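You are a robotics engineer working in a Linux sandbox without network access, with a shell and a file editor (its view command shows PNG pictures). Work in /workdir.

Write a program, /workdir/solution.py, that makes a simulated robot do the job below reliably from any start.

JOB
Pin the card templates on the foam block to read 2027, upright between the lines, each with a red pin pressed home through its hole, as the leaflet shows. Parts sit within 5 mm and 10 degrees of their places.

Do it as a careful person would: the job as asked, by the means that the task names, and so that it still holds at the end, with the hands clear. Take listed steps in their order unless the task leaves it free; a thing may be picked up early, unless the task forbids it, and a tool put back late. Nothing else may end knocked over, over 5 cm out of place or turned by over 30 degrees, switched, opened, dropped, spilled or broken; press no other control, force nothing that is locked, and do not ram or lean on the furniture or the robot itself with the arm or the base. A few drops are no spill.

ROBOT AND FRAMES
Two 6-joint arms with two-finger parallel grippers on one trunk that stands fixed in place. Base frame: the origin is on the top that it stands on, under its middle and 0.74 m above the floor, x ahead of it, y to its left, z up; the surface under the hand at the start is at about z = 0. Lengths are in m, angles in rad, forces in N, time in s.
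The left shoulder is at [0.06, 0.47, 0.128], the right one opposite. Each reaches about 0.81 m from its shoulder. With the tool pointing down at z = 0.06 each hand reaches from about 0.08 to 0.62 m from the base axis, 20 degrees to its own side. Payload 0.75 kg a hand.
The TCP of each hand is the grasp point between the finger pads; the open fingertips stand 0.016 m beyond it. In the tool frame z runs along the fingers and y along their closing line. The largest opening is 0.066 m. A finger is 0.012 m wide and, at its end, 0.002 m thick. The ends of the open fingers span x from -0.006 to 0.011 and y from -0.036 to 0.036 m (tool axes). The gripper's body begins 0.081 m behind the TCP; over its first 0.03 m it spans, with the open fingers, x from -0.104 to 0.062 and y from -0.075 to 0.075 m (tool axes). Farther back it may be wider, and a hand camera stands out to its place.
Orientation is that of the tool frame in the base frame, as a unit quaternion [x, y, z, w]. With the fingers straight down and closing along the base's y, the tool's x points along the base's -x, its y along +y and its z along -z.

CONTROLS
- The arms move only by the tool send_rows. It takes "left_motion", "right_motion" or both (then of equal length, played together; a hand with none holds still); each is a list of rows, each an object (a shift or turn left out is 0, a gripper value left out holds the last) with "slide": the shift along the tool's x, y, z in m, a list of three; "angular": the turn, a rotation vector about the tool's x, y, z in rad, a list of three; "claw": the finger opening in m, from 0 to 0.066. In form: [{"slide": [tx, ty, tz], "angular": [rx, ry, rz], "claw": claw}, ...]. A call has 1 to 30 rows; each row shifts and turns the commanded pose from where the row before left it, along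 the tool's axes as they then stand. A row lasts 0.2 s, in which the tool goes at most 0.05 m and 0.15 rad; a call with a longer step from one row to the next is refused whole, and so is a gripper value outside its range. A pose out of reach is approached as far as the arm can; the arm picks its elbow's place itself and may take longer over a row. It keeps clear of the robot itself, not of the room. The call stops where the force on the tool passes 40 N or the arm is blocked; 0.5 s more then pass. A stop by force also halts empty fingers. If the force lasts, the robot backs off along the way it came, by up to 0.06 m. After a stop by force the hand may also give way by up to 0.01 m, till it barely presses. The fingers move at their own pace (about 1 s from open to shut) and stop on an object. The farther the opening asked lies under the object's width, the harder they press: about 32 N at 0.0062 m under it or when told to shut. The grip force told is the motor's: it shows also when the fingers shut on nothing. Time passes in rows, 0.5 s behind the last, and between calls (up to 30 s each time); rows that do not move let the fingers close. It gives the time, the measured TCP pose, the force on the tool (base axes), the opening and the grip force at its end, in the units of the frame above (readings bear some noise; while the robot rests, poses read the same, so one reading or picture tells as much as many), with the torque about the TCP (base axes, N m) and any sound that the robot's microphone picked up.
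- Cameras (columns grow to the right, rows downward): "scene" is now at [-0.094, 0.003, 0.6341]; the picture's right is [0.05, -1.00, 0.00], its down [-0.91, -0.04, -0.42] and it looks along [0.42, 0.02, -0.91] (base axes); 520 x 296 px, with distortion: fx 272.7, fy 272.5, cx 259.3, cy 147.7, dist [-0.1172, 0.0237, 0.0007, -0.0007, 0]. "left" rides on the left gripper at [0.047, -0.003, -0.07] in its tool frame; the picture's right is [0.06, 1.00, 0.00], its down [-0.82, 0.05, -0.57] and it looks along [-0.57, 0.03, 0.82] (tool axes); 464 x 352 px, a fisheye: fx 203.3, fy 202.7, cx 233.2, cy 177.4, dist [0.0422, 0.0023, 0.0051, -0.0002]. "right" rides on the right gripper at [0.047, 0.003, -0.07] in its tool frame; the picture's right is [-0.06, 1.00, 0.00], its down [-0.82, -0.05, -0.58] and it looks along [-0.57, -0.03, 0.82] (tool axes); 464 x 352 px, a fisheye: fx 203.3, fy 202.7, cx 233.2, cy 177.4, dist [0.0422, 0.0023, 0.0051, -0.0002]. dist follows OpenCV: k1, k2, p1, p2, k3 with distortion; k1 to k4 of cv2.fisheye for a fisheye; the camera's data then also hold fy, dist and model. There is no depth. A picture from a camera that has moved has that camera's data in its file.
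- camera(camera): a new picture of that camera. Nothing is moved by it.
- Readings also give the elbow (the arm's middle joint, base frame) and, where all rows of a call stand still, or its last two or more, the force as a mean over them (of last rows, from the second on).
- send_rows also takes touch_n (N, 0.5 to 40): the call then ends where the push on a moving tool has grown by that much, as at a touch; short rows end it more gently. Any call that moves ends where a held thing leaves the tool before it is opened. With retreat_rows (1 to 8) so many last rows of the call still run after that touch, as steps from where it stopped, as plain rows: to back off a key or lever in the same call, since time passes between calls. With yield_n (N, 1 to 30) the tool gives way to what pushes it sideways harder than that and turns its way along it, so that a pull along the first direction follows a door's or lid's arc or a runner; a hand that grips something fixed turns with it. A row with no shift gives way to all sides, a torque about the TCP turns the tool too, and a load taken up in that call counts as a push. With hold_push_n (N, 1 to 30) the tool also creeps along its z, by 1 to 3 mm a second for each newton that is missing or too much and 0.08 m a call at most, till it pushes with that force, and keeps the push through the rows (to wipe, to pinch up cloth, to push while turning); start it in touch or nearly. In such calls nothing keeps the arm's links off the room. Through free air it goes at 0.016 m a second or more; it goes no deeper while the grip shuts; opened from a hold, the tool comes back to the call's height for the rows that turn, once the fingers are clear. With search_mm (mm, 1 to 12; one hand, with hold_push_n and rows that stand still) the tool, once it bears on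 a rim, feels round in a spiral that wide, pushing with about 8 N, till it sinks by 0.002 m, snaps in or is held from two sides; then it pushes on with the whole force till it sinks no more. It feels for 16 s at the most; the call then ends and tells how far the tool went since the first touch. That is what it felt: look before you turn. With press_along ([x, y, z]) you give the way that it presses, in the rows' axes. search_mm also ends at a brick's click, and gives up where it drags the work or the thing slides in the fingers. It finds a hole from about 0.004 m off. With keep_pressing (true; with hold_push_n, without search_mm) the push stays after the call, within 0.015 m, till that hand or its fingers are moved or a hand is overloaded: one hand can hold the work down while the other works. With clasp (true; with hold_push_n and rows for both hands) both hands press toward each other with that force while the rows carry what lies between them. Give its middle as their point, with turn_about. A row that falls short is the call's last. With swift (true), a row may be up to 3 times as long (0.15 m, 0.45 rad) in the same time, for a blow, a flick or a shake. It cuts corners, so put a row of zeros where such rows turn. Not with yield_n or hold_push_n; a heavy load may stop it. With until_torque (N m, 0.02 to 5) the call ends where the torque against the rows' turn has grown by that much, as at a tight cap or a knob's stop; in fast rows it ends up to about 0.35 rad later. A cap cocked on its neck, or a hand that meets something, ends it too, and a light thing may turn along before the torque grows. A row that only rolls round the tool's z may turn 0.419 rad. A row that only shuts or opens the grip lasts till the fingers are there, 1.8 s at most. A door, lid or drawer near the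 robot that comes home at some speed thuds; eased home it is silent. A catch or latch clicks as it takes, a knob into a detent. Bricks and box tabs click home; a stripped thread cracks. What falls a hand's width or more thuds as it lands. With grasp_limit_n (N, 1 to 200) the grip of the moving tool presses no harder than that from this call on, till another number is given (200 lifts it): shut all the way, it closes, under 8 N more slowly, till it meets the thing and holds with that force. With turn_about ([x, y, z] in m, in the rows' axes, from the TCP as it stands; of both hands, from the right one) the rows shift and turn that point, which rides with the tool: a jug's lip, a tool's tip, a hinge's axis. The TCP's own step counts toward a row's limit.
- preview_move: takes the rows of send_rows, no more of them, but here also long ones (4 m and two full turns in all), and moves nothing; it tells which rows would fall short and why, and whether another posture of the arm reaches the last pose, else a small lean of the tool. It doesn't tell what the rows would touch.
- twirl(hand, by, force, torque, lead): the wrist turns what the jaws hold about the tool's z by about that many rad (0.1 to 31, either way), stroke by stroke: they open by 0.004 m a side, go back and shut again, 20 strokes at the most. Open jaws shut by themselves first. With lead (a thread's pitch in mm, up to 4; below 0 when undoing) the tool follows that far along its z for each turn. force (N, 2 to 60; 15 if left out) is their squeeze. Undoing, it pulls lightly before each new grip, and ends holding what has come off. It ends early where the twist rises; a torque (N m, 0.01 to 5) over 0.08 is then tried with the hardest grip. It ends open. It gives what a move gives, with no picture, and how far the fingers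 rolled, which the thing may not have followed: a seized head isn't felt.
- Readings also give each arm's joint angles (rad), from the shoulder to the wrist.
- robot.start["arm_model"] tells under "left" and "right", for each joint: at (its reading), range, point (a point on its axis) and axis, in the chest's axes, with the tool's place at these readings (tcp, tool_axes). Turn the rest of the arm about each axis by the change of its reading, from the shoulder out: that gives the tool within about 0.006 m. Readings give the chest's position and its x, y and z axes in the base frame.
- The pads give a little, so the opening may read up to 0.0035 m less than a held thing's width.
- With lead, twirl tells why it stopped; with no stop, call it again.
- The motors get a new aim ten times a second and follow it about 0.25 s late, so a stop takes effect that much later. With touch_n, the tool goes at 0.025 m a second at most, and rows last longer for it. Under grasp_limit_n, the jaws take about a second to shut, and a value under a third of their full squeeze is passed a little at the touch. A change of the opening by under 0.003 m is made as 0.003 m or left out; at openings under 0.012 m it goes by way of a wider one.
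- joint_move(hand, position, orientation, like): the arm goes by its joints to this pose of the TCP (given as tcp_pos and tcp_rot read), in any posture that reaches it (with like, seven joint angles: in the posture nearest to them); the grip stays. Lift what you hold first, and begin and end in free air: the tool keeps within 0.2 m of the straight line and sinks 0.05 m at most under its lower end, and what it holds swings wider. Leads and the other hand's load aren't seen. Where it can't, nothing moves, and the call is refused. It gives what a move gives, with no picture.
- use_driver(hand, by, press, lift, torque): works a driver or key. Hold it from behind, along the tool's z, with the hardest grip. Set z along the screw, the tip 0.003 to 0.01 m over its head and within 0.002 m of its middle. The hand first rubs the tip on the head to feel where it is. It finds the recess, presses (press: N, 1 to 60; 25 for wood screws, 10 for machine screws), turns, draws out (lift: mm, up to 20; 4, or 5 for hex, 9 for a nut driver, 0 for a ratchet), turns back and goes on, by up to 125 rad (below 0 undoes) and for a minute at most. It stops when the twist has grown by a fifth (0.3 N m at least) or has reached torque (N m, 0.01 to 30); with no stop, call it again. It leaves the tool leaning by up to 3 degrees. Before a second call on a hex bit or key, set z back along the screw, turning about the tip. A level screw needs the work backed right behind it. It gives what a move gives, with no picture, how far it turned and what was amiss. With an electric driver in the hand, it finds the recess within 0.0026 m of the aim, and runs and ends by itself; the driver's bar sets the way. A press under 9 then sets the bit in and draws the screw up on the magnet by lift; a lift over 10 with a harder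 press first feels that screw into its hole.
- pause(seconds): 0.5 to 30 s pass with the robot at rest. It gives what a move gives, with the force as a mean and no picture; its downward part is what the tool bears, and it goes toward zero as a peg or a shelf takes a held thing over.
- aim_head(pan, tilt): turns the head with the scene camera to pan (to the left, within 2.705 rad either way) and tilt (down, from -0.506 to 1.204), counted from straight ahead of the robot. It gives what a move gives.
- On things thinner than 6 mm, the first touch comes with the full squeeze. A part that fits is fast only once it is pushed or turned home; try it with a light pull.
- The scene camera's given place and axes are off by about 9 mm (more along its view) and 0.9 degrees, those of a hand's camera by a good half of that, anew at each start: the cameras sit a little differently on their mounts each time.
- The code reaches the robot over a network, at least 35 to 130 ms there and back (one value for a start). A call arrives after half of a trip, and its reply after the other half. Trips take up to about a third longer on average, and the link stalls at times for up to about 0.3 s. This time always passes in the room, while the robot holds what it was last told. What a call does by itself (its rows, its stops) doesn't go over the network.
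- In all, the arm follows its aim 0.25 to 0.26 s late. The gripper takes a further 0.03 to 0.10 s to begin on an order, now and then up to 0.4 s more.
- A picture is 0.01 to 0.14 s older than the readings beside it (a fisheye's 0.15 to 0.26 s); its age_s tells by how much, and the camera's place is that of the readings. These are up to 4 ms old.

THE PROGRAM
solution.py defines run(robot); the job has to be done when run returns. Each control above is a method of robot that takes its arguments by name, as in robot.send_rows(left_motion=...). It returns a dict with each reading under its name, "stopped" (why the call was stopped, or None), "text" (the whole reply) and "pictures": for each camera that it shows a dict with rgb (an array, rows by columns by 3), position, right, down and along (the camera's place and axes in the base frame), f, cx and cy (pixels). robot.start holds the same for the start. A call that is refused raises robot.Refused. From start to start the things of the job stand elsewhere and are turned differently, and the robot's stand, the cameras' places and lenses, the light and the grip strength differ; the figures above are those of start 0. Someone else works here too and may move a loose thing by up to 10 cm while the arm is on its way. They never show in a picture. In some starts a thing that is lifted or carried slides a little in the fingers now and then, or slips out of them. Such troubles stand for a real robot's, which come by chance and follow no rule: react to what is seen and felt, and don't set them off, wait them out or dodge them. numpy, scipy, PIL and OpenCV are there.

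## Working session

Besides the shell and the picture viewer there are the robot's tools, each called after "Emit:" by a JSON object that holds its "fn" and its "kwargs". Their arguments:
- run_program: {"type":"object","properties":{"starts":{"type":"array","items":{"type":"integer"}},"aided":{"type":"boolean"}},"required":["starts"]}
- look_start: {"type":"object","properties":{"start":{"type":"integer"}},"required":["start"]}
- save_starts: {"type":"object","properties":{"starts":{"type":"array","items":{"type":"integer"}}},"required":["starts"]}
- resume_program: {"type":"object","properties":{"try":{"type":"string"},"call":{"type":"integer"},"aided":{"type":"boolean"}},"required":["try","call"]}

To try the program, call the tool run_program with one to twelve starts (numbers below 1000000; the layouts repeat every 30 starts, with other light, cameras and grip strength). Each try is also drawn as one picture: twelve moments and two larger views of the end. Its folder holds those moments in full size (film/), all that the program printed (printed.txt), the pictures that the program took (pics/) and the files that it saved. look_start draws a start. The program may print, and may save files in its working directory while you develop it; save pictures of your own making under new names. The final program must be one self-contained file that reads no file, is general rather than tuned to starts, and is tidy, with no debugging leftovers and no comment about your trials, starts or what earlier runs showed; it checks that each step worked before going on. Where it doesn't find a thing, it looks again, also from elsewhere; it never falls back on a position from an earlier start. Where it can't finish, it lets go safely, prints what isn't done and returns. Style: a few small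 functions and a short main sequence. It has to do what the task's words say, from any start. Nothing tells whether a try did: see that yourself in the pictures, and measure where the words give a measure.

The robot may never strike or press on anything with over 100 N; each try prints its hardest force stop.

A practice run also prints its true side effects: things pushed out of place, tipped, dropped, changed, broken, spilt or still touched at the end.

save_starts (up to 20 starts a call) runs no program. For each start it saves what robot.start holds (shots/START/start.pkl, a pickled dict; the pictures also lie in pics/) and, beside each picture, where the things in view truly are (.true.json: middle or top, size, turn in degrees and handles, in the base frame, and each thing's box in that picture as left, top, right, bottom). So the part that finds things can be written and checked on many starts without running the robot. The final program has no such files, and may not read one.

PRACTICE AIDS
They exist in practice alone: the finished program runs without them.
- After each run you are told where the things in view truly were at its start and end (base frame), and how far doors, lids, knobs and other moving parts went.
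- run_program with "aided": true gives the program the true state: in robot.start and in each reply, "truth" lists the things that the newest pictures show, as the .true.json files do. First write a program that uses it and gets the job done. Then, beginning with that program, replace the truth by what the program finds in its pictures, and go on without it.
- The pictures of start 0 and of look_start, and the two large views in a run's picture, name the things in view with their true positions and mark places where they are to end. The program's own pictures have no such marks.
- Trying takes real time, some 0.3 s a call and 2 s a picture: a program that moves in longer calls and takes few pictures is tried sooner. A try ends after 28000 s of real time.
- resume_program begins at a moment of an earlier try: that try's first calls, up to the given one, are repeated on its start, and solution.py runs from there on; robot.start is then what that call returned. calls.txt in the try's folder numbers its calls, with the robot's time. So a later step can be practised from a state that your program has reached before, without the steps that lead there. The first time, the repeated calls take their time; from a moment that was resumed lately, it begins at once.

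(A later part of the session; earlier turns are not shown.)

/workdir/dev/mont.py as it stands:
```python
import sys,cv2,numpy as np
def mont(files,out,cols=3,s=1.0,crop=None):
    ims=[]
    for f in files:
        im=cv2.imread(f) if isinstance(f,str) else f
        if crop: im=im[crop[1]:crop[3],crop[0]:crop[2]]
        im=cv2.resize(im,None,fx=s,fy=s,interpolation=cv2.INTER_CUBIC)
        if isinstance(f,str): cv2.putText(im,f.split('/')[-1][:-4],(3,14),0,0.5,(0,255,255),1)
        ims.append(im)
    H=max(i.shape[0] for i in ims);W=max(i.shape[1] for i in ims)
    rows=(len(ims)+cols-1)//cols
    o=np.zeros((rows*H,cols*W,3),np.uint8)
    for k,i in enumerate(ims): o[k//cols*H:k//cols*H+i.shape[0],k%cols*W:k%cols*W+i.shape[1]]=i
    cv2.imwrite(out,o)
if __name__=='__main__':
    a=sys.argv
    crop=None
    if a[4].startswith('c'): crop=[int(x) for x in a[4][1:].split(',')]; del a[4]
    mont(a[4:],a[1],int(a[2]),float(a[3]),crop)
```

View /tmp/m.png

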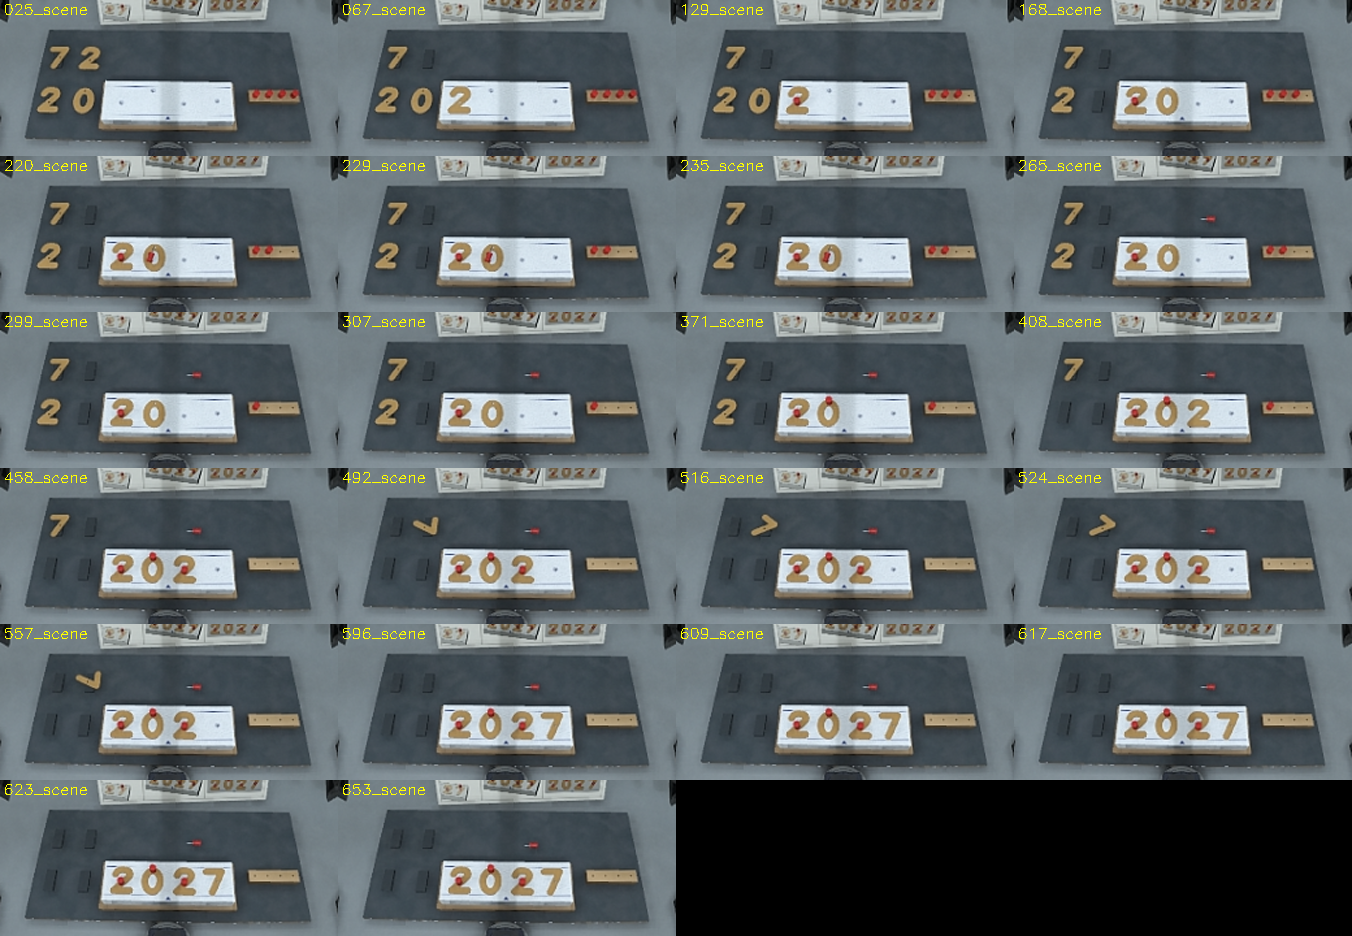

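View /tmp/m2.png

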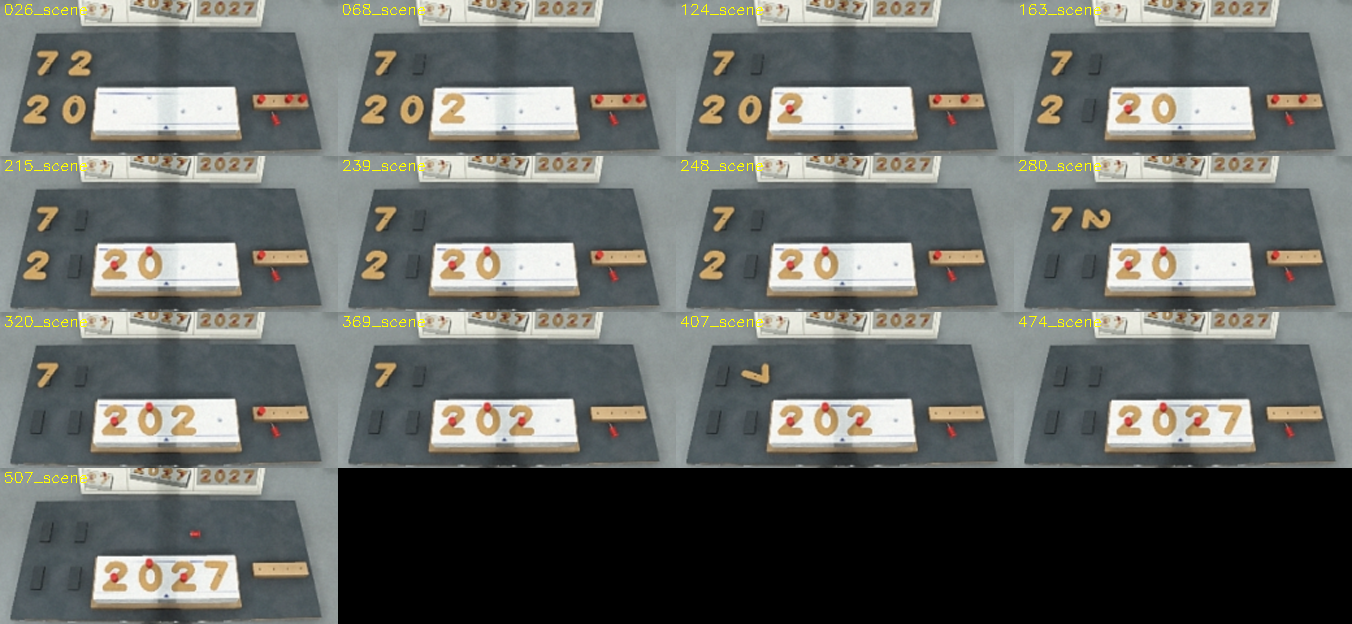

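```bash
cd /workdir && ls runs/052_start307/pics/ | grep png | awk -F_ '$1>=185 && $1<=221' | tr '\n' ' '; sed -n 190,222p runs/052_start307/calls.txt | tr '\n' ';'; python3 dev/mont.py /tmp/m.png 4 1.6 c130,60,340,250 $(ls runs/052_start307/pics/*.png | awk -F/ '{split($NF,a,"_"); if (a[1]>=190 && a[1]<=218) print}')
```

```text
190_left.png 191_right.png 193_right.png 197_right.png 198_left.png 200_right.png 201_left.png 203_right.png 204_left.png 214_left.png 220_scene.png 190 275.8 s send_rows;191 275.9 s camera;192 280.2 s send_rows;193 283.4 s send_rows;194 283.4 s camera;195 287.7 s send_rows;196 288.8 s aim_head;197 288.9 s camera;198 294.6 s send_rows;199 295.8 s send_rows;200 295.9 s camera;201 300.1 s send_rows;202 301.2 s aim_head;203 301.2 s camera;204 305.2 s send_rows;205 306.4 s send_rows;206 306.4 s camera;207 309.7 s send_rows;208 311.3 s send_rows;209 311.3 s camera;210 313.4 s send_rows;211 313.4 s camera;212 315.4 s send_rows;213 317.0 s send_rows;214 317.1 s camera;215 318.5 s send_rows;216 318.6 s camera;217 319.8 s send_rows;218 321.8 s send_rows;219 321.9 s camera;220 323.0 s send_rows;221 327.4 s send_rows;222 329.6 s send_rows;
```

View /tmp/m.png

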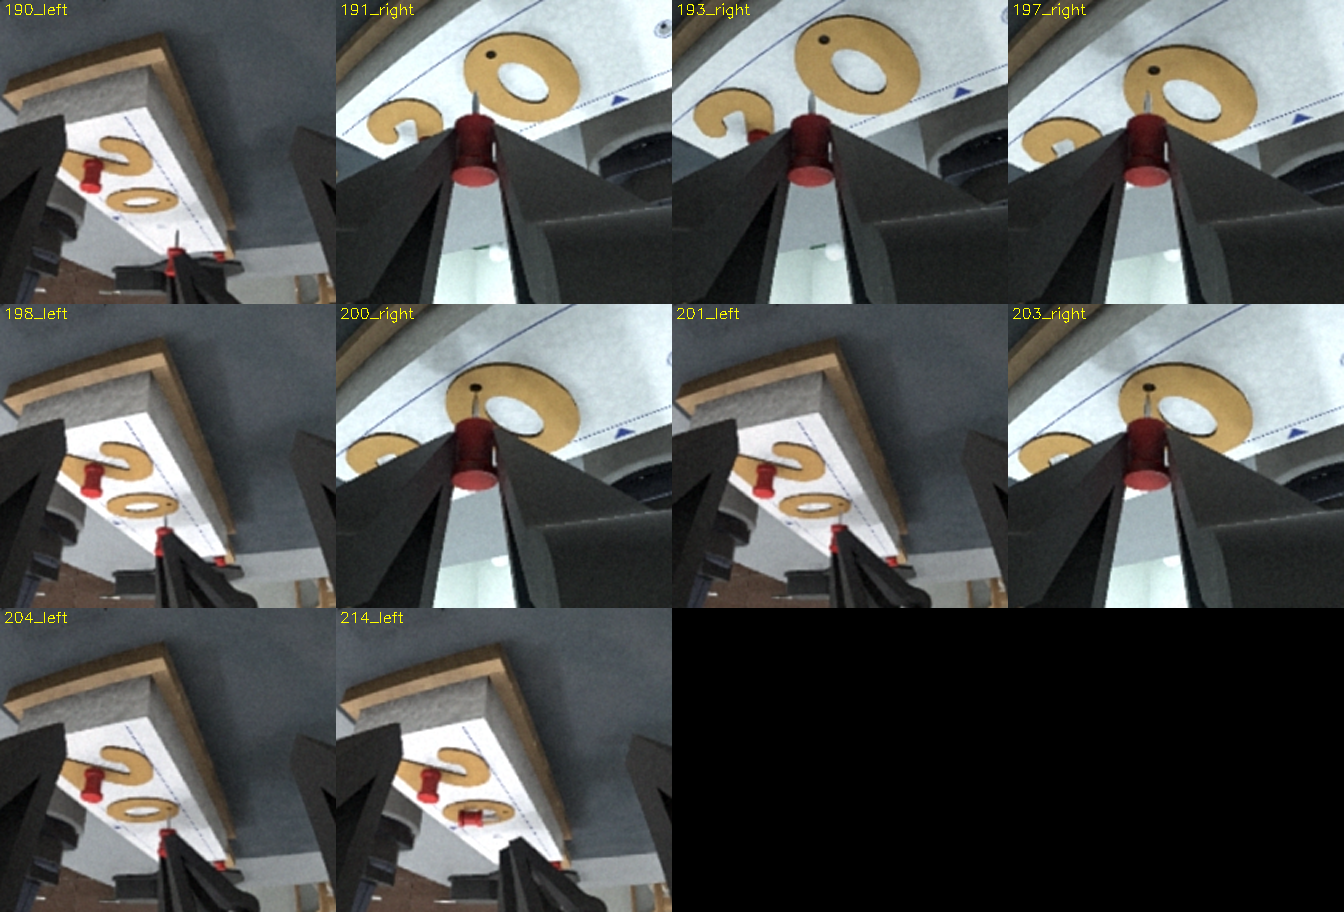

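```bash
cd /workdir && cmp solution.py runs/052_start321/solution.py && echo same && tail -20 solution.py
```

```text
same
    bench.orient()
    while bench.pinned < len(DIGITS):
        pin_card(bench, lay_card(bench))
    for card, slot in bench.pinned_cards:
        straighten(bench, card, slot)


def run(robot):
    bench, done = Bench(robot), False
    while not done and bench.setbacks < PATIENCE:
        try:
            work(bench)
            done = True
        except (Trouble, robot.Refused) as trouble:
            print(f"Setback with {bench.pinned} digits pinned: {trouble}.")
            bench.setbacks += 1
    clear_away(bench)
    left = ", ".join(card.name for card in DIGITS[bench.pinned:])
    print("All four digits are pinned upright." if done else
          f"Not done: the digits {left} are not pinned." if left else "Not done: a pinned digit may be askew.")
```

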